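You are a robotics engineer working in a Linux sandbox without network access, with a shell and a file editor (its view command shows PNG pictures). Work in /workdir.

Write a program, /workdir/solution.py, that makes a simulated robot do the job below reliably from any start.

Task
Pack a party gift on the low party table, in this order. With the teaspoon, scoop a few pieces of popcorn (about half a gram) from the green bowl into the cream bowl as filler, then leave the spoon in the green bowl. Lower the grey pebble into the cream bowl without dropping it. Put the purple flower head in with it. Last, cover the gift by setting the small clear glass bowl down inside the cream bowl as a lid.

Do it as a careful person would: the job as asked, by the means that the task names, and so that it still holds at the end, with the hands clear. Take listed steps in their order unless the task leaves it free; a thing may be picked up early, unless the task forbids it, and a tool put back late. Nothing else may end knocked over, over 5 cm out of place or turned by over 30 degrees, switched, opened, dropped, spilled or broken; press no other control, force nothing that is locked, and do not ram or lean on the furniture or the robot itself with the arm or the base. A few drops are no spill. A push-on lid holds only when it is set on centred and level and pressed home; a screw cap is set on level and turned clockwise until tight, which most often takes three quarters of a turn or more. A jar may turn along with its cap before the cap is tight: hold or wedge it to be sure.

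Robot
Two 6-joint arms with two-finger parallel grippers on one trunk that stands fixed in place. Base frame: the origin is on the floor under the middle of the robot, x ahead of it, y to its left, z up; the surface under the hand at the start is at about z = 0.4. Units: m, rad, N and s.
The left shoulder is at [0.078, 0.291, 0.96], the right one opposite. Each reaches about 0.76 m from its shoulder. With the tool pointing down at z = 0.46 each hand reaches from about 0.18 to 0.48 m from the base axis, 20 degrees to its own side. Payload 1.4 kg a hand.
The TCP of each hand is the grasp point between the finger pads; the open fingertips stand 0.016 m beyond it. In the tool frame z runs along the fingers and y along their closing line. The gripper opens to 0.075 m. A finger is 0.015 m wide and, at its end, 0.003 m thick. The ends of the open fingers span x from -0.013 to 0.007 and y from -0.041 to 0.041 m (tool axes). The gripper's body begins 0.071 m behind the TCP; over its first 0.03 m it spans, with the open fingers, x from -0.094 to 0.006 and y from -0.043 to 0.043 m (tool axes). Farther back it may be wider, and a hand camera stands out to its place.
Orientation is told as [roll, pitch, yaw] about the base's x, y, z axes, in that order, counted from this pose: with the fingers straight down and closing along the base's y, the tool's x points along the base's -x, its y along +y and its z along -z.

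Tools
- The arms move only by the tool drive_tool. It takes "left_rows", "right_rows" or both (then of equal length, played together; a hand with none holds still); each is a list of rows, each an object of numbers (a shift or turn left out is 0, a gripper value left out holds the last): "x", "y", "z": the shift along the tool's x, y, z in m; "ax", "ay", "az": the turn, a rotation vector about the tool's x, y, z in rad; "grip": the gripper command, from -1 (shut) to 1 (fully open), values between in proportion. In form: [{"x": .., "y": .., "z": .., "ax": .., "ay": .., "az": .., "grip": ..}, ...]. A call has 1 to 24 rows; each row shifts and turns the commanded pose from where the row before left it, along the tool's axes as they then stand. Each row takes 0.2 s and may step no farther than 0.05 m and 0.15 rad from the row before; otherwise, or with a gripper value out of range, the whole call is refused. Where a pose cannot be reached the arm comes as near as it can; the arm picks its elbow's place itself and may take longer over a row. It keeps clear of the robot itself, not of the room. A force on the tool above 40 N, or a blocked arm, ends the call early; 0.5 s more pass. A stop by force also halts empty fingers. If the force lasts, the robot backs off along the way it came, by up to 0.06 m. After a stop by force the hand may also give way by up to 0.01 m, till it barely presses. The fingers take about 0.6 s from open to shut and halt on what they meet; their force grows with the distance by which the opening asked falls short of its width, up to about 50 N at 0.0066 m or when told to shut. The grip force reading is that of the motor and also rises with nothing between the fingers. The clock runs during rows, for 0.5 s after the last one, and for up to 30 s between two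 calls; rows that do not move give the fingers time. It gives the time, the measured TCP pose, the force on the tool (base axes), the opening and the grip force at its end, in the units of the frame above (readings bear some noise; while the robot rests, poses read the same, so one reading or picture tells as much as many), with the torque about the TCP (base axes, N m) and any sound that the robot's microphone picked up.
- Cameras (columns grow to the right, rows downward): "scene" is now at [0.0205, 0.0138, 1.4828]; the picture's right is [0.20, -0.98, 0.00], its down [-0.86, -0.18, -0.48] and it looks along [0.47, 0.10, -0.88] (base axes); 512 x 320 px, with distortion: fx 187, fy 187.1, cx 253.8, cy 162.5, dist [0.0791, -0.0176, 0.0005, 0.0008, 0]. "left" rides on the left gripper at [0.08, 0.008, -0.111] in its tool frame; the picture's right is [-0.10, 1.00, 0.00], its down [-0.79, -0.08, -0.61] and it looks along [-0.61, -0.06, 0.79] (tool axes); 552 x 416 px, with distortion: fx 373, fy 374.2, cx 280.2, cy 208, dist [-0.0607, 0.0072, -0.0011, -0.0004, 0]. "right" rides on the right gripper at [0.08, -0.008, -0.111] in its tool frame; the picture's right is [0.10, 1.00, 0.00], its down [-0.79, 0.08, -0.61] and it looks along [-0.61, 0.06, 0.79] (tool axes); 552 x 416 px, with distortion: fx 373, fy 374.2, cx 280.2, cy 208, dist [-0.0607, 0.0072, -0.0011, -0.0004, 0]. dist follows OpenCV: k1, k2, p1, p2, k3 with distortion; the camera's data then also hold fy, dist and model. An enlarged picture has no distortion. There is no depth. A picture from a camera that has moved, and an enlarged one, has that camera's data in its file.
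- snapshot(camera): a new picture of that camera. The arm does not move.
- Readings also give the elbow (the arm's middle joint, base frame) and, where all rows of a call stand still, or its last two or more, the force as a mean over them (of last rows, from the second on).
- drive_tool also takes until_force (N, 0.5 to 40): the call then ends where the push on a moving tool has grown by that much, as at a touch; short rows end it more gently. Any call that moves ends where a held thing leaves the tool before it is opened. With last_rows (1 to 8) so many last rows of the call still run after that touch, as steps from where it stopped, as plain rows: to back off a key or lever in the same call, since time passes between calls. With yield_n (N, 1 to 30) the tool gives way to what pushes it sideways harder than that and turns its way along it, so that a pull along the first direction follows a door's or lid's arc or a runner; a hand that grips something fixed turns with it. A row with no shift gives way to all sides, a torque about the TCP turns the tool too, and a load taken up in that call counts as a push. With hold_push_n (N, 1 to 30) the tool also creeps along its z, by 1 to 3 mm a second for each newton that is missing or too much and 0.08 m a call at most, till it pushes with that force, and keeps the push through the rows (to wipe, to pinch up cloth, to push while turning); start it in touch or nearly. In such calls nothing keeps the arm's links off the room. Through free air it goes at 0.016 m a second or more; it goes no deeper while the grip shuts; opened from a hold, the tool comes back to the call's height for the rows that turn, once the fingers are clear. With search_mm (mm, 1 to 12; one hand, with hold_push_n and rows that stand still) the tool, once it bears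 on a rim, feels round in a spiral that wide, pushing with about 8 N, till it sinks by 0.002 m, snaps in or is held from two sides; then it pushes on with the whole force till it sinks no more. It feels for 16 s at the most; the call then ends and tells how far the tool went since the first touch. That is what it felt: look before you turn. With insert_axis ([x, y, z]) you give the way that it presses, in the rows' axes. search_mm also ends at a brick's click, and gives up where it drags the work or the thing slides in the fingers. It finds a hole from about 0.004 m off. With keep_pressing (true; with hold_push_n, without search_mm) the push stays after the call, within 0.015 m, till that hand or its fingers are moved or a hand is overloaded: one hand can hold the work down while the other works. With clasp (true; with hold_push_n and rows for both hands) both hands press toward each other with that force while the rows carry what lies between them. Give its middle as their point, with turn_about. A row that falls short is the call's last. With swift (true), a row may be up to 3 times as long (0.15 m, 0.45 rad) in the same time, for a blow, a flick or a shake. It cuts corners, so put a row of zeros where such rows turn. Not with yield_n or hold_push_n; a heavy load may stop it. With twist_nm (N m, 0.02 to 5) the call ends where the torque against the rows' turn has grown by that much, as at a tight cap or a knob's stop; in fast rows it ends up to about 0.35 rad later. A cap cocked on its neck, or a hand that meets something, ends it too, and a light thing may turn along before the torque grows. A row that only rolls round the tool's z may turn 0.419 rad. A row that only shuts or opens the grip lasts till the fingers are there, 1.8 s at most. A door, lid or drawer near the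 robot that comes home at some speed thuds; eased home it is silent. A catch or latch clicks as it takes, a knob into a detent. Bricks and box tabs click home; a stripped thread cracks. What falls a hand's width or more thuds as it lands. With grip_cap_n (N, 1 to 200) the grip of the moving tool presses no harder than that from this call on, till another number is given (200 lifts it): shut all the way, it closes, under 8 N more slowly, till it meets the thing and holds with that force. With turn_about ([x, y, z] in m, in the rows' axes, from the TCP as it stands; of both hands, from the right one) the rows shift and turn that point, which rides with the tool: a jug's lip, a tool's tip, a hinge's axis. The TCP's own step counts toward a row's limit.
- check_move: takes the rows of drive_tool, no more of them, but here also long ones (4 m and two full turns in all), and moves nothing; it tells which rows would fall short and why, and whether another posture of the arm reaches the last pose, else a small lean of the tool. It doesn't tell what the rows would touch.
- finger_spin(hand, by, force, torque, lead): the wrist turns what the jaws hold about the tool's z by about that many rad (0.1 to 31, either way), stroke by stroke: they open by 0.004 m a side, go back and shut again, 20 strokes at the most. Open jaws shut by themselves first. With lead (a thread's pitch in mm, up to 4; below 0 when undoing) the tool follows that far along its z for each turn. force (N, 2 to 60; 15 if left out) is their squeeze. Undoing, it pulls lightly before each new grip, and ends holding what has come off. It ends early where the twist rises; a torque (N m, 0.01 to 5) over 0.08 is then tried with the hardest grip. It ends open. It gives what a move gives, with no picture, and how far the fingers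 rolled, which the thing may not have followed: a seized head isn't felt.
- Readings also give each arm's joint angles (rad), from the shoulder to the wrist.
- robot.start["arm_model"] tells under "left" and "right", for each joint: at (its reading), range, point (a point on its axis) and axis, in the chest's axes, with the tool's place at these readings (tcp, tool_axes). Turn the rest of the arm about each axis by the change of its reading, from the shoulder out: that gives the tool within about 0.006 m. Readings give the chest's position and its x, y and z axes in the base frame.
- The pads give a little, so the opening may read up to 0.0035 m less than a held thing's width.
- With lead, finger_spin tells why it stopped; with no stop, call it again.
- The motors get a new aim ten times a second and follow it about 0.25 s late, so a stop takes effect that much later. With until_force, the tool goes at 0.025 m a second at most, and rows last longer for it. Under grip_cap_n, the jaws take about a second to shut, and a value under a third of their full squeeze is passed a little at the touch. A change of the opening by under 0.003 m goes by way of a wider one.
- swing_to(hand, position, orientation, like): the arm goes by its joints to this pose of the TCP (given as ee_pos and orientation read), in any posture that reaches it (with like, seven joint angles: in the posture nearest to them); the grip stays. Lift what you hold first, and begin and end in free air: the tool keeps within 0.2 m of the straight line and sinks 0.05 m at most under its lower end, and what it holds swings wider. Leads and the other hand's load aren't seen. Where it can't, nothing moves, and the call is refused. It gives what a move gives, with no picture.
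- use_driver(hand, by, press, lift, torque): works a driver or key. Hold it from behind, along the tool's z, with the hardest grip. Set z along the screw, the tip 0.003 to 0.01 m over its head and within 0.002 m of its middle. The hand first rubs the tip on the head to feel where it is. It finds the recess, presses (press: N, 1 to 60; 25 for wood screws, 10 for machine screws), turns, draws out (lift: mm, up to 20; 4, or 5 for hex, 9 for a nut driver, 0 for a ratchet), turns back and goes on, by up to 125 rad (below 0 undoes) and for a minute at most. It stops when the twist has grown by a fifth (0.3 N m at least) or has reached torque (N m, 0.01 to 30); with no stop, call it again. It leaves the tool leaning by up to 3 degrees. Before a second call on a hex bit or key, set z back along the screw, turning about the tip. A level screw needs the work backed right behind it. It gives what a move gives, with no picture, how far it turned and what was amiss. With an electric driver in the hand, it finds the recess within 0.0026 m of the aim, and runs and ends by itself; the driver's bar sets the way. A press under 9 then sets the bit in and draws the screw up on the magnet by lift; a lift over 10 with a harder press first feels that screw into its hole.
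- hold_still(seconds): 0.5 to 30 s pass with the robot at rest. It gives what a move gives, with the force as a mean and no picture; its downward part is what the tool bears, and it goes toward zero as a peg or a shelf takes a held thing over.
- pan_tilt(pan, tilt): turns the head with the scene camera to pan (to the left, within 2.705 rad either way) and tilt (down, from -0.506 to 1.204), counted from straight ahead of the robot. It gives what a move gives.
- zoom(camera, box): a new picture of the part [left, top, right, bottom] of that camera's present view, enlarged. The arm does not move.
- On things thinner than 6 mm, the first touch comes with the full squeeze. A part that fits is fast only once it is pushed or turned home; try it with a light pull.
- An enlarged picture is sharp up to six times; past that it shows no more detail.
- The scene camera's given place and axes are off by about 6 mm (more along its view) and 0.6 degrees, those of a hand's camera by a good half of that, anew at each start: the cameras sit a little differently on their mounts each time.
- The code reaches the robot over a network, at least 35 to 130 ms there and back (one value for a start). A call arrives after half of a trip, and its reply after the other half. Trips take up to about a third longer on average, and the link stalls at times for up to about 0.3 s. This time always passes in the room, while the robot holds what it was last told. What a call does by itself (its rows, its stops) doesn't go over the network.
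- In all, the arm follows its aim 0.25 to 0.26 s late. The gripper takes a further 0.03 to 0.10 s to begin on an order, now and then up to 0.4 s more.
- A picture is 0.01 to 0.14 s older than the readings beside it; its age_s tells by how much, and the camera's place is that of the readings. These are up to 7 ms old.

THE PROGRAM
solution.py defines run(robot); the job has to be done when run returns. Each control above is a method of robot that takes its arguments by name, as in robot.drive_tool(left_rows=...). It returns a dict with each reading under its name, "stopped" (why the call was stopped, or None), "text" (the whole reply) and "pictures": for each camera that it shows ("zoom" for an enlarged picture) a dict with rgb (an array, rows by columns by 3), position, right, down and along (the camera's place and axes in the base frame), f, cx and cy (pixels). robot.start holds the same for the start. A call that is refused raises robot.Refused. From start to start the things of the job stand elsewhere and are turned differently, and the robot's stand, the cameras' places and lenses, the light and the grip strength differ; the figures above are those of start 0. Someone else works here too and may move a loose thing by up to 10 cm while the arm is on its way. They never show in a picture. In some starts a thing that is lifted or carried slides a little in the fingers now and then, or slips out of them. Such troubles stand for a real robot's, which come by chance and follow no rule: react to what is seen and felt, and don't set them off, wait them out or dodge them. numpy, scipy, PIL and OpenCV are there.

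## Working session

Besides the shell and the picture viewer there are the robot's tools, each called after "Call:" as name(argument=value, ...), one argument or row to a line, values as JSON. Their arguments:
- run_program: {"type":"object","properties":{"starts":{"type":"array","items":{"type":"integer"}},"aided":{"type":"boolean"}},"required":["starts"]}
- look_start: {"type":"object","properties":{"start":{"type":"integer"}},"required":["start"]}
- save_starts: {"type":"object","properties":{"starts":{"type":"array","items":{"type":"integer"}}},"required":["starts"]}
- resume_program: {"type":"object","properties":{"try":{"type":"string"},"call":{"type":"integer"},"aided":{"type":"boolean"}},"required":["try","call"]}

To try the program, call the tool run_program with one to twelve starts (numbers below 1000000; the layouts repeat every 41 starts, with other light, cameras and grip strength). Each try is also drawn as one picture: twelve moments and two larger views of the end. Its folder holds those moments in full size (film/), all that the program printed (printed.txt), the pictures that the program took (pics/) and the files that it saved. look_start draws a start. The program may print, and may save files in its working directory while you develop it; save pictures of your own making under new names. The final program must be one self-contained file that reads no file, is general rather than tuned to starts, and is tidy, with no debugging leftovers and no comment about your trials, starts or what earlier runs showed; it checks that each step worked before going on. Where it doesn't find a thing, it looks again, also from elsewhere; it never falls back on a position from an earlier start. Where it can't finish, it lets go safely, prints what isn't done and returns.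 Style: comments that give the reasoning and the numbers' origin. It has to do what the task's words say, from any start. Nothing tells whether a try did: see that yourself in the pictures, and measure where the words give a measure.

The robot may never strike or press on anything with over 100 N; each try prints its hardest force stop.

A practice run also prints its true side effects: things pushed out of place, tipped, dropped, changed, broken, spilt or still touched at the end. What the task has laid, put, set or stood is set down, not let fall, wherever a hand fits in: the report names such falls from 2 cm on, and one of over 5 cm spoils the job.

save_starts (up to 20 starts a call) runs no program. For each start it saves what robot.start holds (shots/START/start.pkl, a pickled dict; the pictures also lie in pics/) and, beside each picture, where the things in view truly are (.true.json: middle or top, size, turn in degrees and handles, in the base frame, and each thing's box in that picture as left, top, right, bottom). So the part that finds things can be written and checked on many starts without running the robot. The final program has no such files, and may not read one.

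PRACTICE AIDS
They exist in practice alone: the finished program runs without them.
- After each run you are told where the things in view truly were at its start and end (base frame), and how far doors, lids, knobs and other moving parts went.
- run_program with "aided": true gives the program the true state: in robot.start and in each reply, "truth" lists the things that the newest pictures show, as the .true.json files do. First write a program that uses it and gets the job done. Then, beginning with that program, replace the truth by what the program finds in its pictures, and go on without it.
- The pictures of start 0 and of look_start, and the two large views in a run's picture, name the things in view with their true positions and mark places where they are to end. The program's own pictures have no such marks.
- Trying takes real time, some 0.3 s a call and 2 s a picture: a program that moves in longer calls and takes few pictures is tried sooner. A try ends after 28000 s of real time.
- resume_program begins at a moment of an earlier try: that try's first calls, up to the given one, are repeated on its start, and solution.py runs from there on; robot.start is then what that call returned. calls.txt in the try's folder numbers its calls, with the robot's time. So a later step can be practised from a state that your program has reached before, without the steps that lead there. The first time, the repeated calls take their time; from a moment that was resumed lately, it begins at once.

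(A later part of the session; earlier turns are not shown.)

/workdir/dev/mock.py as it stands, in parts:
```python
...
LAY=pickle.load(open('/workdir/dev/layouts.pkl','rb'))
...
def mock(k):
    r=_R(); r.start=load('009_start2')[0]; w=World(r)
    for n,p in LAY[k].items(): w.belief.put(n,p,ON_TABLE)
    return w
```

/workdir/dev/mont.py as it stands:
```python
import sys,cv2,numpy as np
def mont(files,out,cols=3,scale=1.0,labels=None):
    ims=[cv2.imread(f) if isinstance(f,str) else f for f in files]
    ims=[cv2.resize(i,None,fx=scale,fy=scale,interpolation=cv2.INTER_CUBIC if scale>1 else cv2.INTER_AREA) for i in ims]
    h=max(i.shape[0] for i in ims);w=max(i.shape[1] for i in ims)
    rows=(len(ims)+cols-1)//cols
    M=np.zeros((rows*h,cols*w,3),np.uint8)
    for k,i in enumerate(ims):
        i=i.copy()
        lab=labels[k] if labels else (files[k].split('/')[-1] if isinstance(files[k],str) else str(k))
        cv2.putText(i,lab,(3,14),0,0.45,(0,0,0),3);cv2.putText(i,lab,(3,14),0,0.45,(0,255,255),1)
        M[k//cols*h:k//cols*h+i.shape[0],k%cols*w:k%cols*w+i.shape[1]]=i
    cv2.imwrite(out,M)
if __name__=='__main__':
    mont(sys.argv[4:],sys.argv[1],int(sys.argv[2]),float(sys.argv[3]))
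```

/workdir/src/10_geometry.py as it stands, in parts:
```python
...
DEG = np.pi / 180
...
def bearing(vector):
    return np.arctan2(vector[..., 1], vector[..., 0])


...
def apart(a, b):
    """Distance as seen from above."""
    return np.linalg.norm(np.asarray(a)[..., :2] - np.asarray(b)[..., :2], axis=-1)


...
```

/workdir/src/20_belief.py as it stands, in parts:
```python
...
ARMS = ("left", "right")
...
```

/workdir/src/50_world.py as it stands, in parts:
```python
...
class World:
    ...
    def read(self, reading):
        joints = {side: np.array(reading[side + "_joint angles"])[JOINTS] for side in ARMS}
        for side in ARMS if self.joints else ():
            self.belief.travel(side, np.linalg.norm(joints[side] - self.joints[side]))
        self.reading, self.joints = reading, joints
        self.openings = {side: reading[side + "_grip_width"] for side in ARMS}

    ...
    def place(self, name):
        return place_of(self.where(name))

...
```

```bash
cd /workdir && cat src/80_gift.py src/90_run.py dev/mock.py dev/plan.py dev/debug.py dev/ed.py dev/sheet.py
```

```text
# --------------------------------------------------------------------------- the gift

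CREAM = VESSELS["cream bowl"]
PEBBLE_ASIDE = 10 * MM  # from the bowl's middle: the flower then has room beside it


def is_in_cream(world, name):
    return world.stands(name) and world.is_over(world.place(name), "cream bowl")


def check_in_cream(hand, name):
    inspect(hand, name)
    if not is_in_cream(hand.world, name):
        raise Trouble(f"the {name} is not in the cream bowl")


def over_cream(hand, plan):
    """Carry the load over its place in the cream bowl; plan gives the tool's pose there."""
    for _ in range(3):
        pose = plan()
        lift = CLEAR - apply(pose, np.r_[hand.load(), fingertips(np.eye(4), WIDEST)])[:, Z].min()
        hand.travel(shift(z=lift) @ pose, step=20 * MM, swing=6 * DEG)
        if has_stayed(hand, "cream bowl"):
            return plan()
    search(hand.world, "cream bowl")
    raise Trouble("the cream bowl is not where it was")


def sink_to(hand, pose, above):
    near = shift(z=above + 15 * MM) @ pose
    hand.follow([shift(z=hand.pose()[Z, 3] - pose[Z, 3]) @ pose, near], step=10 * MM)
    hand.settle(near)
    hand.move(shift(z=above) @ pose, step=4 * MM)


def take_pebble(hand):
    """Across its width, with the fingers' ends 6 mm under its waist."""
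    inspect(hand, "pebble")
    yaw, lean, tilt = grid(np.array([-15, 0, 15, 165, 180, 195]) * DEG,
                           np.arange(-30, 46, 7.5) * DEG, np.arange(-30, 31, 10) * DEG)
    waist, opening = PEBBLE_SIZE * [0, 0, 0.5], PEBBLE_SIZE[Y] + 17 * MM
    grasps = pinch(turn(Z, yaw) @ turn(X, tilt) @ aimed(0.0, lean), PEBBLE_SIZE[Y], waist,
                   5 * MM - abs(np.sin(tilt)) * PEBBLE_SIZE[Y] / 2)
    cost = abs(np.sin(yaw)) + 2 * abs(tilt) + 0.5 * abs(lean - 25 * DEG)
    grasp = best_grasp(hand, "pebble", grasps, cost, opening, least_room=-3 * MM)
    if grasp is None:
        raise Trouble("the pebble is out of reach")
    come_down(hand, "pebble", grasp, opening)
    take(hand, "pebble", grasp, 20, 30 * MM, 48 * MM)


def pebble_place(hand, pieces):
    """The tool's pose for setting the pebble on the bowl's floor, clear of the popcorn.

    pieces are counted from the bowl's foot.
    """
    yaw, aside, ahead = grid(np.arange(0, 360, 10) * DEG, PEBBLE_ASIDE * np.array([-1, -0.6, 0.6, 1]),
                             MM * np.array([-6, 0, 6]))
    poses = turn(Z, yaw) @ shift(ahead, aside, BOWL_FLOOR)
    local = apply(np.linalg.inv(poses), pieces)[..., :2]
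    under_pebble = 1 - np.linalg.norm(local / (PEBBLE_SIZE + PIECE_SIZE)[:2] * 2, axis=-1)
    flower = np.c_[0 * aside, -np.sign(aside) * (PEBBLE_SIZE[Y] / 2 + PETAL_TIPS[0])]
    under_flower = 1 - apart(local, flower[:, None]) / (PETAL_TIPS[0] + PIECE_SIZE[X] / 2)
    cost = ((4 * np.maximum(under_pebble, 0) + 0.5 * np.maximum(under_flower, 0)).sum(1)
            - 60 * abs(aside) + 20 * abs(ahead))
    tools = shift(*hand.world.place("cream bowl")) @ poses @ np.linalg.inv(hand.held())
    return best_way(hand, raised(tools, 0, HOVER), cost, hand.opening + 6 * MM,
                    least_room=-3 * MM)[0]


def lower_pebble(world):
    hand = world.hands["left"]
    park(world.hands["right"])
    park(hand)
    pieces = popcorn_in_cream(world) - world.place("cream bowl")
    if not hand.holds:
        take_pebble(hand)
    hand.rise(HOVER, step=10 * MM)
    sink_to(hand, over_cream(hand, lambda: pebble_place(hand, pieces)), above=6 * MM)
    if not hand.feel_down(20 * MM):
        raise Trouble("the pebble did not come to rest")
    let_go(hand, 10 * MM)
    check_in_cream(hand, "pebble")


def take_flower(hand):
    """Across its middle, with 4 N: it is soft, and weighs next to nothing."""
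    world, opening = hand.world, FLOWER_SIZE[Y] + 20 * MM
    for _ in range(5):
        inspect(hand, "flower")
        flower = world.where("flower")
        aside, lean, short = grid(np.arange(-90, 91, 15) * DEG, np.arange(10, 46, 5) * DEG,
                                  MM * np.array([0, 3, 6]))
        way = outward(hand, place_of(flower)) + aside - bearing(flower[:3, X])
        middle = np.c_[-short * np.cos(way), -short * np.sin(way), FLOWER_SIZE[Z] / 2 + 0 * way]
        cost = 0.3 * abs(aside) + 0.3 * abs(lean - 25 * DEG) + 80 * short
        grasp = best_grasp(hand, "flower", pinch(aimed(way, lean), opening, middle), cost, opening)
        if grasp is not None:
            touch_down(hand, "flower", grasp, opening)
            hand.rise(4 * MM)  # the paper would hold back fingers that shut so gently
            return take(hand, "flower", grasp, 4, 30 * MM, 54 * MM)
        draw_in(hand, "flower", FLOWER_SIZE * [0, 0, 1])
    raise Trouble("the flower is out of reach")


def filling(world, points, pieces):
    """The height of what lies under points in the cream bowl, or within 2 mm of that."""
    bowl = world.place("cream bowl")
    height = bowl[Z] + CREAM.inside(apart(points, bowl) + 2 * MM)
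    domes = [(world.where("pebble"), PEBBLE_SIZE)]
    domes += [(shift(*bowl + [*piece[:2], CREAM.inside(apart(piece, [0, 0]))]), PIECE_SIZE)
              for piece in pieces]
    for pose, size in domes:
        local = apply(np.linalg.inv(pose), points)[..., :2] / (size[:2] / 2 + 2 * MM)
        dome = 1 - np.sum(local**2, -1)
        top = pose[Z, 3] + size[Z] / 2 * (1 + np.sqrt(np.maximum(dome, 0)))
        height = np.where(dome > 0, np.maximum(height, top), height)
    return height


def flower_place(hand, pieces):
    """The tool's pose for leaving the flower as low as it will go: on the slope beside the pebble."""
    world, opening = hand.world, hand.opening + 8 * MM
    side, radius, tilt, yaw = grid(np.arange(0, 360, 15) * DEG, MM * np.array([26, 30, 34, 38]),
                                   np.array([0, 12, 24]) * DEG, np.arange(0, 360, 20) * DEG)
    poses = (shift(*world.place("cream bowl")) @ turn(Z, side) @ shift(radius) @ turn(Y, -tilt)
             @ turn(Z, yaw - side))
    tools = poses @ np.linalg.inv(hand.held())
    points = np.concatenate([apply(poses, SKINS["flower"]), fingertips(tools, opening)], 1)
    lift = (filling(world, points, pieces) - points[..., Z]).max(-1) + 1 * MM
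    return best_way(hand, raised(shift(z=lift) @ tools, 0, HOVER), 100 * lift + 0.5 * tilt, opening,
                    least_room=0)[0]


def put_flower(world):
    hand = world.hands["left"]
    park(hand)
    pieces = popcorn_in_cream(world) - world.place("cream bowl")
    if not hand.holds:
        take_flower(hand)
    sink_to(hand, over_cream(hand, lambda: flower_place(hand, pieces)), above=0)
    let_go(hand, 10 * MM)
    check_in_cream(hand, "flower")


def take_glass(hand):
    """By its wall, one finger inside and one outside: at 126 mm it is too wide for the hand."""
    inspect(hand, "glass bowl")
    glass = hand.world.where("glass bowl")
    aside, spin = grid(np.arange(-90, 91, 10) * DEG, np.array([-90, 90]) * DEG)
    way = outward(hand, place_of(glass)) + aside - bearing(glass[:3, X])
    # The fingers follow the wall's slope, and end 15 mm under the rim.
    grasps = (turn(Z, way) @ shift(-54 * MM, 0, 25 * MM) @ aimed(0.0, 28 * DEG, spin)
              @ shift(z=-16 * MM))
    grasp = best_grasp(hand, "glass bowl", grasps, 0.3 * abs(aside) + 0.01 * spin, 28 * MM,
                       ignore=["glass bowl"])
    if grasp is None:
        raise Trouble("the glass bowl is out of reach")
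    come_down(hand, "glass bowl", grasp, 28 * MM)
    take(hand, "glass bowl", grasp, 200, 1.5 * MM, 8 * MM)


def lid_place(hand):
    """The tool's pose for setting the glass on the pebble, in the middle of the cream bowl."""
    world = hand.world
    foot = world.ground("glass bowl", world.place("cream bowl"))
    tools = shift(*foot) @ turn(Z, np.arange(0, 360, 10) * DEG) @ np.linalg.inv(hand.held())
    change = np.linalg.norm(hand.posture(tools) - hand.joints, axis=-1)
    return best_way(hand, raised(tools, 0, HOVER), 0.2 * change, 12 * MM, least_room=-3 * MM)[0]


def set_lid(world):
    hand = world.hands["left"]
    if not hand.holds:
        take_glass(hand)
    sink_to(hand, over_cream(hand, lambda: lid_place(hand)), above=10 * MM)
    hand.feel_down(12 * MM)
    let_go(hand, 9 * MM)
    check_in_cream(hand, "glass bowl")
    park(hand)


# --------------------------------------------------------------------------- the job


def find_things(world):
    for hand in world.hands.values():
        park(hand)
    world.turn_head(0.0, 1.15)  # straight ahead and down: the table's near half is in view
    world.find_table(world.view("scene", [0.5, 0, TABLE], 0.7))
    search(world, *THINGS)
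    for side, bowl in (("left", "cream bowl"), ("right", "green bowl")):
        calibrate(world.hands[side], bowl)
        if side == "left":
            park(world.hands[side])


def recover(world):
    """After a mishap: note what has slipped out of the fingers, and lift the hands clear."""
    world.call("hold_still", seconds=1.5)
    for hand in world.hands.values():
        if hand.has_lost():
            world.settle(hand.holds, world.where(hand.holds))
        if hand.pose()[Z, 3] < CLEAR:
            hand.rise(HOVER)


STEPS = [(find_things, "find the things"),
         (scoop_popcorn, "scoop the popcorn into the cream bowl"),
         (leave_spoon, "leave the spoon in the green bowl"),
         (lower_pebble, "lower the pebble into the cream bowl"),
         (put_flower, "put the flower in with it"),
         (set_lid, "cover the gift with the glass bowl")]


def succeeds(world, step):
    for _ in range(6):
        try:
            step(world)
            return True
        except (Trouble, world.robot.Refused) as trouble:
            print(f"{step.__name__}: {trouble}")
            recover(world)
    return False


def run(robot):
    world = World(robot)
    for done, (step, _) in enumerate(STEPS):
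        if not succeeds(world, step):
            print("Not done:", "; ".join(words for _, words in STEPS[done:]))
            return
    print("The gift is packed.")
exec(open('/workdir/dev/load.py').read())
LAY=pickle.load(open('/workdir/dev/layouts.pkl','rb'))
class _R: pass
def mock(k):
    r=_R(); r.start=load('009_start2')[0]; w=World(r)
    for n,p in LAY[k].items(): w.belief.put(n,p,ON_TABLE)
    return w
exec(open('/workdir/dev/mock.py').read())
import time
def held(w,h,name,g,width):
    w.belief.put(name,np.linalg.inv(g),IN_HAND,h.side); w.openings[h.side]=width
for k in LAY:
    t0=time.time(); w=mock(k); h=w.hands['right']; out=[k]
    w.inland=lambda p: np.minimum(p[...,0]-.30,p[...,1]+.45)
    w.mounts['scene']=shift(.02,0,1.48)
    try:
        for n in range(4):
            g=best_grasp(h,'spoon',SCOOPING_GRASPS,abs(SCOOPING_LEANS-30*DEG),.03)
            if g is not None: break
            tools=shifting_plan(h); a=w.where('spoon')
            if tools is None:
                az=outward(h,place_of(a)); w.belief.put('spoon',shift(-.045*np.cos(az),-.045*np.sin(az))@a,ON_TABLE); out.append('draw'); continue
            g0=np.linalg.inv(a)@tools[0]; w.belief.put('spoon',tools[-1]@np.linalg.inv(g0),ON_TABLE); b=w.where('spoon')
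            out.append('shift(at %.0f z%s: %.0f->%.0f %.0fmm)'%(g0[0,3]*1e3,g0[:3,2].round(1),bearing(a[:3,0])/DEG,bearing(b[:3,0])/DEG,apart(place_of(a),place_of(b))*1e3))
        held(w,h,'spoon',g,.006); H=h.held()
        W=way_in_green(h,SCOOP); S=(W@H)[2]; out.append('scoop %.0f roll %.0f'%(bearing(S[:3,0])/DEG,np.arcsin(S[2,1])/DEG))
        way_in_green(h,LAY_DOWN); showing_pose(h)
        W=pouring_way(h); S=(W@H)[-1]; c=apply(S,SPOON_CUP[None])[0]-w.place('cream bowl'); out.append('pour head %.0f dip %.0f roll %.0f r %.0f z %.0f'%(bearing(S[:3,0])/DEG,-np.arcsin(S[2,0])/DEG,np.arctan2(S[2,1],S[2,2])/DEG,apart(c,[0,0])*1e3,c[2]*1e3))
    except Trouble as e: out.append('TROUBLE '+str(e))
    if 'left' in sys.argv:
      out=[k]; h=w.hands['left']; grabbed={}
      def inspect(*a): pass
      def come_down(hand,name,g,opening,above=0): grabbed['g']=g; hand.aim=w.joints['left']=hand.posture(hand.within_reach(w.where(name)@g))
      touch_down=lambda *a: come_down(*a)
      def take(hand,name,g,*a): held(w,hand,name,g,{'pebble':.038,'flower':.045,'glass bowl':.003}[name])
      def draw_in(hand,name,p):
          a=w.where(name); az=outward(hand,place_of(a)); w.belief.put(name,shift(-.045*np.cos(az),-.045*np.sin(az))@a,ON_TABLE); out.append('draw')
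      Hand.rise=lambda *a,**k: None
      pieces=np.c_[apply(turn(Z,k*1.),np.array([[30,0,0],[28,14,0],[28,-14,0],[17,7,0]])*MM)[:,:2],np.zeros(4)]; c=w.place('cream bowl')
      try:
        take_pebble(h); out.append('peb z%s'%grabbed['g'][:3,2].round(1)); T=pebble_place(h,pieces); P=T@h.held(); w.belief.put('pebble',P,IN_BOWL)
        loc=apply(np.linalg.inv(P),pieces+c)[:,:2]; out.append('off %.0f under %.2f room %.0f'%(apart(place_of(P),c)*1e3,np.linalg.norm(loc/(PEBBLE_SIZE+PIECE_SIZE)[:2]*2,axis=1).min(),1e3*w.room(apply(T,hand_skin('left',.044)))))
        take_flower(h); out.append('fl z%s'%grabbed['g'][:3,2].round(1)); T=flower_place(h,pieces); P=T@h.held(); w.belief.put('flower',P,IN_BOWL); out.append('r %.0f z %.0f tilt %.0f'%(apart(place_of(P),c)*1e3,(P[2,3]-.4)*1e3,np.arccos(min(1,P[2,2]))/DEG))
        take_glass(h); out.append('gl z%s'%grabbed['g'][:3,2].round(1)); T=lid_place(h); out.append('room %.0f res %.2f'%(1e3*w.room(apply(T,hand_skin('left',.012))),h.reserve(T)))
      except Trouble as e: out.append('TROUBLE '+str(e))
    print(*out,'%.1fs'%(time.time()-t0))
# ---- practice only: logging
import pickle, time, traceback
np.set_printoptions(precision=1, suppress=True, linewidth=200)
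_LOG = open('log.txt', 'w'); _REC = []; _DRV = []; _W = [None]
def say(*a):
    print('%6.1f' % (_W[0].reading['time_s'] if _W[0] else 0), *a, file=_LOG, flush=True)
def true_poses(truth):
    out={}; B=[t for t in truth if t['name']=='snack bowl']
    names={'teaspoon':'spoon','painted pebble':'pebble','fresh flower head':'flower','glass rinse bowl':'glass bowl'}
    for t in truth:
        n=names.get(t['name'])
        if t['name']=='snack bowl' and len(B)==2: n='green bowl' if t['centre'][1]==min(b['centre'][1] for b in B) else 'cream bowl'
        if n: out[n]=shift(t['centre'][0],t['centre'][1],t['foot_top_z'][0])@turn(Z,t['yaw']*DEG)
    return out
_init = World.__init__
def _i(self, robot):
    _init(self, robot); _W[0] = self; self.truth = robot.start.get('truth'); self.tag = ''; self.npic = 0
World.__init__ = _i
_call = World.call
def _c(self, control, **a):
    r = _call(self, control, **a); b = self.belief
    if control == 'drive_tool': _DRV.append((a, self.joints, {k: v for k, v in r.items() if k.endswith(('_pos', 'orientation', 'force', 'time_s', 'stopped', 'width'))}))
    if r.get('pictures'):
        self.truth = r.get('truth'); self.npic += 1
        _REC.append(dict(cam=a['camera'], pic=list(r['pictures'].values())[0], joints=self.joints, openings=self.openings, truth=self.truth, tag=self.tag or '/'.join(_STACK[-2:]), papers=list(self.papers[a['camera']]), t=self.reading['time_s'],
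                         mean=b.mean.copy(), cov=b.cov.astype('f4'), anchor=dict(b.anchor), holder=dict(b.holder), mounts=dict(self.mounts)))
        say('PIC', len(_REC) - 1, a['camera'], _REC[-1]['tag'])
    odd = [k for k in r if ' ' in k and not k.endswith(('joint angles', 'mean force')) and k not in ('chest position', 'chest axes', 'head pan, tilt') and 'joints allow' not in k and 'it has an f' not in k]
    if odd or r.get('stopped'): say('ODD', control, r.get('stopped'), {k: r[k] for k in odd})
    return r
World.call = _c
_play = Hand.play
def _p(self, postures, touching=False):
    try: _play(self, postures, touching)
    finally:
        want = self.chain.forward(np.array(postures[-1])); got = self.chain.forward(self.joints)
        say(self.side[0], 'T' if touching else ' ', 'n%d' % len(postures), 'at', place_of(self.pose()) * 1e3, 'err', (place_of(got) - place_of(want)) * 1e3, 'dq', np.nan_to_num(np.round((self.joints - postures[-1]) * 1e3)).astype(int), 'F', np.array(self.world.reading[self.side + '_ft_force']), 'w %.1f' % (self.opening * 1e3))
Hand.play = _p
_grip = Hand.grip
def _g(self, opening, force=200):
    w = _grip(self, opening, force); say(self.side[0], 'grip %.0f cap %s -> %.1f' % (opening * 1e3, force, w * 1e3), self.world.reading[self.side + '_gripper_force']); return w
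Hand.grip = _g
_learn = World.learn
def _l(self, name, s):
    v = s.view; before = np.linalg.inv(v.pose()) @ self.belief.thing(name, v.joints)
    ok = _learn(self, name, s); after = np.linalg.inv(v.pose()) @ self.belief.thing(name, v.joints); d = six_of(np.linalg.inv(before) @ after)
    say('  learn', name, 'ok' if ok else 'REJ', 'shown %.2f share %.2f' % (s.shown, s.share), 'd', d[:3] * 1e3, d[3:] / DEG, '->', self.place(name) * 1e3, '%.0f' % (bearing(self.where(name)[:3, 0]) / DEG))
    return ok
World.learn = _l
_STACK = []
def _wrap(name):
    f = globals()[name]
    def g(*a, **k):
        _STACK.append(name); say('>>', name, *[x for x in a if isinstance(x, str)])
        try:
            r = f(*a, **k)
            if name.startswith('popcorn_'): say('COUNT', name, len(r))
            if name == 'has_stayed' and not r: say('NOT STAYED')
            return r
        except Trouble as e: say('TROUBLE', name, e); raise
        finally: _STACK.pop()
    g.__name__ = name; globals()[name] = g
for _n in 'find_things search calibrate inspect has_stayed take_spoon pinch_spoon shifting_plan go_through_green pour popcorn_in_cream popcorn_on_spoon scoop_popcorn leave_spoon take_pebble lower_pebble draw_in take_flower put_flower take_glass set_lid over_cream check_in_cream recover let_go'.split():
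    if _n in globals(): _wrap(_n)
STEPS = [(globals()[f.__name__], t) for f, t in STEPS]
_feel = Hand.feel_down
def _f(self, *a, **k):
    r = _feel(self, *a, **k); say('TOUCH', r, 'tip %.1f' % ((fingertips(self.pose(), self.opening)[:, Z].min() - TABLE) * 1e3), 'load %.1f' % ((apply(self.pose(), self.load())[:, Z].min() - TABLE) * 1e3) if self.holds else ''); return r
Hand.feel_down = _f
_view = World.view
_NAMES = {'spoon': 'teaspoon', 'pebble': 'painted pebble', 'flower': 'fresh flower head', 'glass bowl': 'glass rinse bowl'}
def _v(self, *a, **k):
    v = _view(self, *a, **k)
    for h in self.hands.values():
        for t in (self.truth or []):
            if h.holds and t['name'] == _NAMES[h.holds]:
                P = self.where(h.holds); T = true_poses(self.truth); off = next((place_of(T[b]) - self.place(b) for b in BOWLS[::-1] if b in T), np.zeros(3))
                say('HELD', h.holds, 'true-believed', (np.array(t['centre']) - off - apply(P, np.array([[0, 0, t['size'][2] / 2]]))[0]) * 1e3, 'yaw', t['yaw'], '%.0f' % (bearing(P[:3, 0]) / DEG), 'tilt', t['tilt'], '%.0f' % (np.arccos(min(P[2, 2], 1)) / DEG), 'w %.1f' % (h.opening * 1e3))
    return v
World.view = _v
_run = run
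def run(robot):
    try: _run(robot)
    except Exception:
        say(traceback.format_exc()); print(traceback.format_exc()[-600:])
    finally: pickle.dump((robot.start, _REC), open('log.pkl', 'wb')); pickle.dump(_DRV, open('drv.pkl', 'wb'))
def sub(f,a,b,n=1):
    f='/workdir/src/'+f if '/' not in f else f
    s=open(f).read(); assert a in s,(f,a); open(f,'w').write(s.replace(a,b,n))
def cut(f,a,b,new=''):
    """replace from the start of a up to the start of b"""
    f='/workdir/src/'+f if '/' not in f else f
    s=open(f).read(); i=s.index(a); j=s.index(b,i+1) if b else len(s); open(f,'w').write(s[:i]+new+s[j:])
# sheet.py run tagregex cols scale [cam]
exec(open('/workdir/dev/load.py').read())
import re
ims=[];lab=[]
for run in sys.argv[1].split(','):
    st,R,ch=load(run)
    for i,r in enumerate(R):
        if re.fullmatch(sys.argv[2],r['tag']) and (len(sys.argv)<6 or r['cam'] in sys.argv[5]): ims.append(r['pic']['rgb'][...,::-1].copy()); lab.append(f"{run.split('start')[1]}:{i} {r['tag']}")
mont(ims[:48],'/tmp/m.png',int(sys.argv[3]),float(sys.argv[4]),lab)
```

View /workdir/start0/pics/000_scene.png

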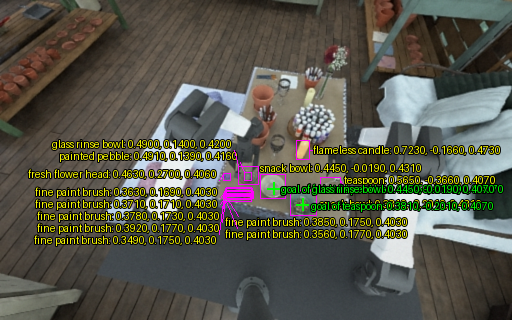

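```bash
cd /workdir && cat dev/load.py && cat > /tmp/a.py <<'E'
exec(open('/workdir/dev/mock.py').read())
for k in LAY:
    w=mock(k); o=[f'{k:2d}']
    for n in ('cream bowl','glass bowl','flower','green bowl'):
        p=w.place(n); o.append(n[:3]+' %.3f %.3f'%(p[0],p[1]))
        for s in ARMS:
            if n=='cream bowl' or (s=='left')!=(n=='green bowl'):
                b=w.chains[s].base; o.append('%s r%.3f az%4.0f'%(s[0],apart(p,b),bearing(p-b)/DEG))
        o.append('|')
    print(*o)
h=w.hands['left']; print(h.low/DEG,h.high/DEG, h.chain.low/DEG, h.chain.high/DEG, h.chain.sign)
E
python3 /tmp/a.py
```

```text
import glob,pickle,sys,os,json,time
sys.path.insert(0,'/workdir/dev')
for _f in sorted(glob.glob('/workdir/src/[0-9]*.py')): exec(compile(open(_f).read(),_f,'exec'))
from mont import mont
np.set_printoptions(precision=2,suppress=True,linewidth=190)
def true_poses(truth):
    out={}; B=sorted([t for t in truth if t['name']=='snack bowl'],key=lambda t:t['centre'][1])
    names={'teaspoon':'spoon','painted pebble':'pebble','fresh flower head':'flower','glass rinse bowl':'glass bowl'}
    for t in truth:
        n=names.get(t['name'])
        if t['name']=='snack bowl' and len(B)==2: n='green bowl' if t is B[0] else 'cream bowl'
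        if n: out[n]=shift(t['centre'][0],t['centre'][1],t['foot_top_z'][0])@turn(Z,t['yaw']*DEG)
    return out
def draw(view,sights=(),extra=()):
    im=view.rgb[...,::-1].copy(); im[view.hidden]=im[view.hidden]//2+np.uint8([60,0,0])
    for s in sights:
        for p in s.pixels: cv2.circle(im,(int(p[0]*4+2),int(p[1]*4+2)),4,(0,0,255),-1,shift=2)
    for P in extra:
        for p in P: cv2.circle(im,(int(p[0]*4+2),int(p[1]*4+2)),3,(0,255,0),-1,shift=2)
    return im
_C={};_P={}
def load(run):
    f=run if '/' in run else glob.glob(f'/workdir/runs/*{run}')[-1]
    if f not in _C:
        _C.clear(); st,R=pickle.load(open(f+'/log.pkl','rb')); _C[f]=(st,R,{s:Chain(st,s) for s in ARMS})
    return _C[f]
def view_of(run,i):
    st,R,ch=load(run); r=R[i]; b=Belief(ch); b.mean=r['mean'].copy(); b.cov=np.float64(r['cov']); b.anchor=dict(r['anchor']); b.holder=dict(r['holder'])
    v=View(r['pic'],r['cam'],r['mounts'][r['cam']],r['joints'],r['openings'],b,list(r.get('papers',_P.setdefault((run,r['cam']),[]))) if 'papers' in r else _P.setdefault((run,r['cam']),[])); v.rec=r; return v
def grey(m,lo,hi): return cv2.cvtColor(np.uint8(255*ramp(np.nan_to_num(m),lo,hi)),cv2.COLOR_GRAY2BGR)
def crop(im,c,h,out=300):
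    M=np.float32([[out/2/h,0,out/2-c[0]*out/2/h],[0,out/2/h,out/2-c[1]*out/2/h]]); return cv2.warpAffine(im,M,(out,out),flags=cv2.INTER_LINEAR)
 0 cre 0.445 -0.019 l r0.500 az -40 r r0.477 az  36 | gla 0.490 0.140 l r0.459 az -20 | flo 0.463 0.270 l r0.404 az  -4 | gre 0.381 -0.201 r r0.336 az  17 |
 1 cre 0.379 -0.019 l r0.451 az -45 r r0.425 az  41 | gla 0.490 0.140 l r0.459 az -20 | flo 0.613 0.217 l r0.559 az  -9 | gre 0.418 -0.198 r r0.372 az  16 |
 2 cre 0.450 0.030 l r0.474 az -35 r r0.511 az  40 | gla 0.490 0.190 l r0.444 az -14 | flo 0.552 0.319 l r0.492 az   2 | gre 0.472 -0.137 r r0.443 az  22 |
 3 cre 0.450 0.030 l r0.474 az -35 r r0.511 az  40 | gla 0.490 0.190 l r0.444 az -14 | flo 0.556 0.299 l r0.496 az  -0 | gre 0.415 -0.146 r r0.387 az  23 |
 4 cre 0.450 0.030 l r0.474 az -35 r r0.511 az  40 | gla 0.490 0.190 l r0.444 az -14 | flo 0.602 0.159 l r0.560 az -15 | gre 0.441 -0.153 r r0.408 az  21 |
 5 cre 0.400 0.030 l r0.434 az -38 r r0.474 az  44 | gla 0.440 0.190 l r0.396 az -16 | flo 0.549 0.298 l r0.489 az  -0 | gre 0.353 -0.155 r r0.327 az  26 |
 6 cre 0.385 -0.014 l r0.452 az -44 r r0.433 az  41 | gla 0.440 0.140 l r0.412 az -23 | flo 0.564 0.155 l r0.524 az -16 | gre 0.390 -0.180 r r0.351 az  20 |
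 7 cre 0.368 0.029 l r0.410 az -41 r r0.451 az  47 | gla 0.490 0.190 l r0.444 az -14 | flo 0.456 0.326 l r0.397 az   4 | gre 0.466 -0.140 r r0.436 az  21 |
 8 cre 0.450 0.030 l r0.474 az -35 r r0.511 az  40 | gla 0.490 0.190 l r0.444 az -14 | flo 0.592 0.248 l r0.534 az  -6 | gre 0.433 -0.155 r r0.400 az  21 |
 9 cre 0.450 -0.020 l r0.504 az -39 r r0.480 az  36 | gla 0.490 0.140 l r0.459 az -20 | flo 0.606 0.189 l r0.557 az -12 | gre 0.404 -0.179 r r0.365 az  19 |
10 cre 0.450 0.030 l r0.474 az -35 r r0.511 az  40 | gla 0.490 0.190 l r0.444 az -14 | flo 0.607 0.220 l r0.553 az  -8 | gre 0.432 -0.133 r r0.408 az  24 |
11 cre 0.421 0.030 l r0.451 az -37 r r0.489 az  42 | gla 0.490 0.190 l r0.444 az -14 | flo 0.482 0.327 l r0.423 az   4 | gre 0.426 -0.154 r r0.394 az  22 |
12 cre 0.385 0.035 l r0.419 az -39 r r0.467 az  46 | gla 0.490 0.190 l r0.444 az -14 | flo 0.609 0.190 l r0.560 az -11 | gre 0.464 -0.152 r r0.430 az  20 |
13 cre 0.363 0.084 l r0.372 az -36 r r0.489 az  52 | gla 0.440 0.240 l r0.385 az  -9 | flo 0.552 0.308 l r0.492 az   1 | gre 0.330 -0.100 r r0.336 az  37 |
14 cre 0.471 -0.021 l r0.521 az -38 r r0.497 az  34 | gla 0.490 0.140 l r0.459 az -20 | flo 0.603 0.191 l r0.554 az -11 | gre 0.419 -0.206 r r0.371 az  15 |
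15 cre 0.500 0.080 l r0.492 az -27 r r0.581 az  41 | gla 0.540 0.240 l r0.484 az  -7 | flo 0.544 0.368 l r0.489 az   8 | gre 0.453 -0.099 r r0.441 az  27 |
16 cre 0.467 -0.018 l r0.516 az -38 r r0.495 az  35 | gla 0.490 0.140 l r0.459 az -20 | flo 0.532 0.245 l r0.475 az  -7 | gre 0.446 -0.188 r r0.402 az  16 |
17 cre 0.450 -0.020 l r0.504 az -39 r r0.480 az  36 | gla 0.490 0.140 l r0.459 az -20 | flo 0.514 0.252 l r0.456 az  -6 | gre 0.420 -0.197 r r0.375 az  16 |
18 cre 0.410 0.074 l r0.417 az -33 r r0.512 az  47 | gla 0.490 0.240 l r0.434 az  -8 | flo 0.595 0.367 l r0.539 az   7 | gre 0.457 -0.106 r r0.442 az  26 |
19 cre 0.365 -0.015 l r0.438 az -46 r r0.417 az  43 | gla 0.440 0.140 l r0.412 az -23 | flo 0.497 0.278 l r0.437 az  -3 | gre 0.321 -0.190 r r0.283 az  23 |
20 cre 0.442 -0.017 l r0.496 az -40 r r0.475 az  37 | gla 0.490 0.140 l r0.459 az -20 | flo 0.599 0.226 l r0.544 az  -8 | gre 0.468 -0.198 r r0.421 az  14 |
21 cre 0.334 0.029 l r0.385 az -45 r r0.428 az  50 | gla 0.440 0.190 l r0.396 az -16 | flo 0.544 0.301 l r0.484 az   0 | gre 0.425 -0.154 r r0.393 az  22 |
22 cre 0.461 0.032 l r0.482 az -34 r r0.521 az  40 | gla 0.490 0.190 l r0.444 az -14 | flo 0.564 0.310 l r0.504 az   1 | gre 0.440 -0.130 r r0.416 az  24 |
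23 cre 0.338 -0.026 l r0.428 az -50 r r0.390 az  45 | gla 0.440 0.140 l r0.412 az -23 | flo 0.503 0.274 l r0.444 az  -3 | gre 0.390 -0.180 r r0.351 az  20 |
24 cre 0.450 0.080 l r0.448 az -29 r r0.545 az  44 | gla 0.490 0.240 l r0.434 az  -8 | flo 0.610 0.254 l r0.552 az  -5 | gre 0.407 -0.086 r r0.408 az  32 |
25 cre 0.400 -0.020 l r0.467 az -43 r r0.440 az  39 | gla 0.440 0.140 l r0.412 az -23 | flo 0.413 0.270 l r0.354 az  -5 | gre 0.383 -0.204 r r0.337 az  17 |
26 cre 0.424 0.088 l r0.421 az -30 r r0.532 az  47 | gla 0.440 0.240 l r0.385 az  -9 | flo 0.464 0.359 l r0.408 az   8 | gre 0.347 -0.095 r r0.353 az  36 |
27 cre 0.368 0.039 l r0.404 az -40 r r0.458 az  48 | gla 0.490 0.190 l r0.444 az -14 | flo 0.614 0.248 l r0.556 az  -5 | gre 0.406 -0.146 r r0.379 az  24 |
28 cre 0.410 0.076 l r0.415 az -33 r r0.514 az  47 | gla 0.440 0.240 l r0.385 az  -9 | flo 0.558 0.287 l r0.498 az  -2 | gre 0.360 -0.102 r r0.360 az  33 |
29 cre 0.387 0.034 l r0.421 az -39 r r0.467 az  46 | gla 0.440 0.190 l r0.396 az -16 | flo 0.552 0.223 l r0.498 az  -9 | gre 0.388 -0.154 r r0.359 az  24 |
30 cre 0.500 0.080 l r0.492 az -27 r r0.581 az  41 | gla 0.540 0.240 l r0.484 az  -7 | flo 0.542 0.345 l r0.484 az   5 | gre 0.436 -0.097 r r0.427 az  28 |
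31 cre 0.450 0.030 l r0.474 az -35 r r0.511 az  40 | gla 0.490 0.190 l r0.444 az -14 | flo 0.504 0.315 l r0.444 az   2 | gre 0.448 -0.134 r r0.422 az  23 |
32 cre 0.429 0.039 l r0.452 az -35 r r0.501 az  43 | gla 0.490 0.190 l r0.444 az -14 | flo 0.611 0.255 l r0.553 az  -5 | gre 0.448 -0.149 r r0.416 az  21 |
33 cre 0.500 0.030 l r0.516 az -32 r r0.550 az  37 | gla 0.540 0.190 l r0.492 az -13 | flo 0.515 0.295 l r0.455 az  -1 | gre 0.503 -0.154 r r0.467 az  18 |
34 cre 0.450 0.030 l r0.474 az -35 r r0.511 az  40 | gla 0.490 0.190 l r0.444 az -14 | flo 0.601 0.298 l r0.541 az  -0 | gre 0.415 -0.148 r r0.386 az  23 |
35 cre 0.468 0.038 l r0.485 az -33 r r0.530 az  40 | gla 0.490 0.190 l r0.444 az -14 | flo 0.590 0.306 l r0.530 az   1 | gre 0.448 -0.156 r r0.414 az  20 |
36 cre 0.373 0.043 l r0.405 az -39 r r0.464 az  48 | gla 0.440 0.190 l r0.396 az -16 | flo 0.498 0.319 l r0.438 az   2 | gre 0.391 -0.150 r r0.363 az  24 |
37 cre 0.450 -0.020 l r0.504 az -39 r r0.480 az  36 | gla 0.490 0.140 l r0.459 az -20 | flo 0.503 0.261 l r0.445 az  -5 | gre 0.440 -0.180 r r0.399 az  18 |
38 cre 0.494 0.041 l r0.505 az -31 r r0.552 az  38 | gla 0.540 0.190 l r0.492 az -13 | flo 0.522 0.323 l r0.462 az   3 | gre 0.442 -0.128 r r0.419 az  24 |
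39 cre 0.450 0.030 l r0.474 az -35 r r0.511 az  40 | gla 0.490 0.190 l r0.444 az -14 | flo 0.507 0.303 l r0.447 az   0 | gre 0.439 -0.143 r r0.410 az  22 |
[-147.83    0.     24.06  -57.3     2.23 -117.77] [ 53.29 117.31 174.77  87.77 177.77 117.77] [-148.  -88.    2.  -88.    2. -118.] [173. 118. 175.  88. 178. 118.] [-1.  1.  1.  1.  1.  1.]
```

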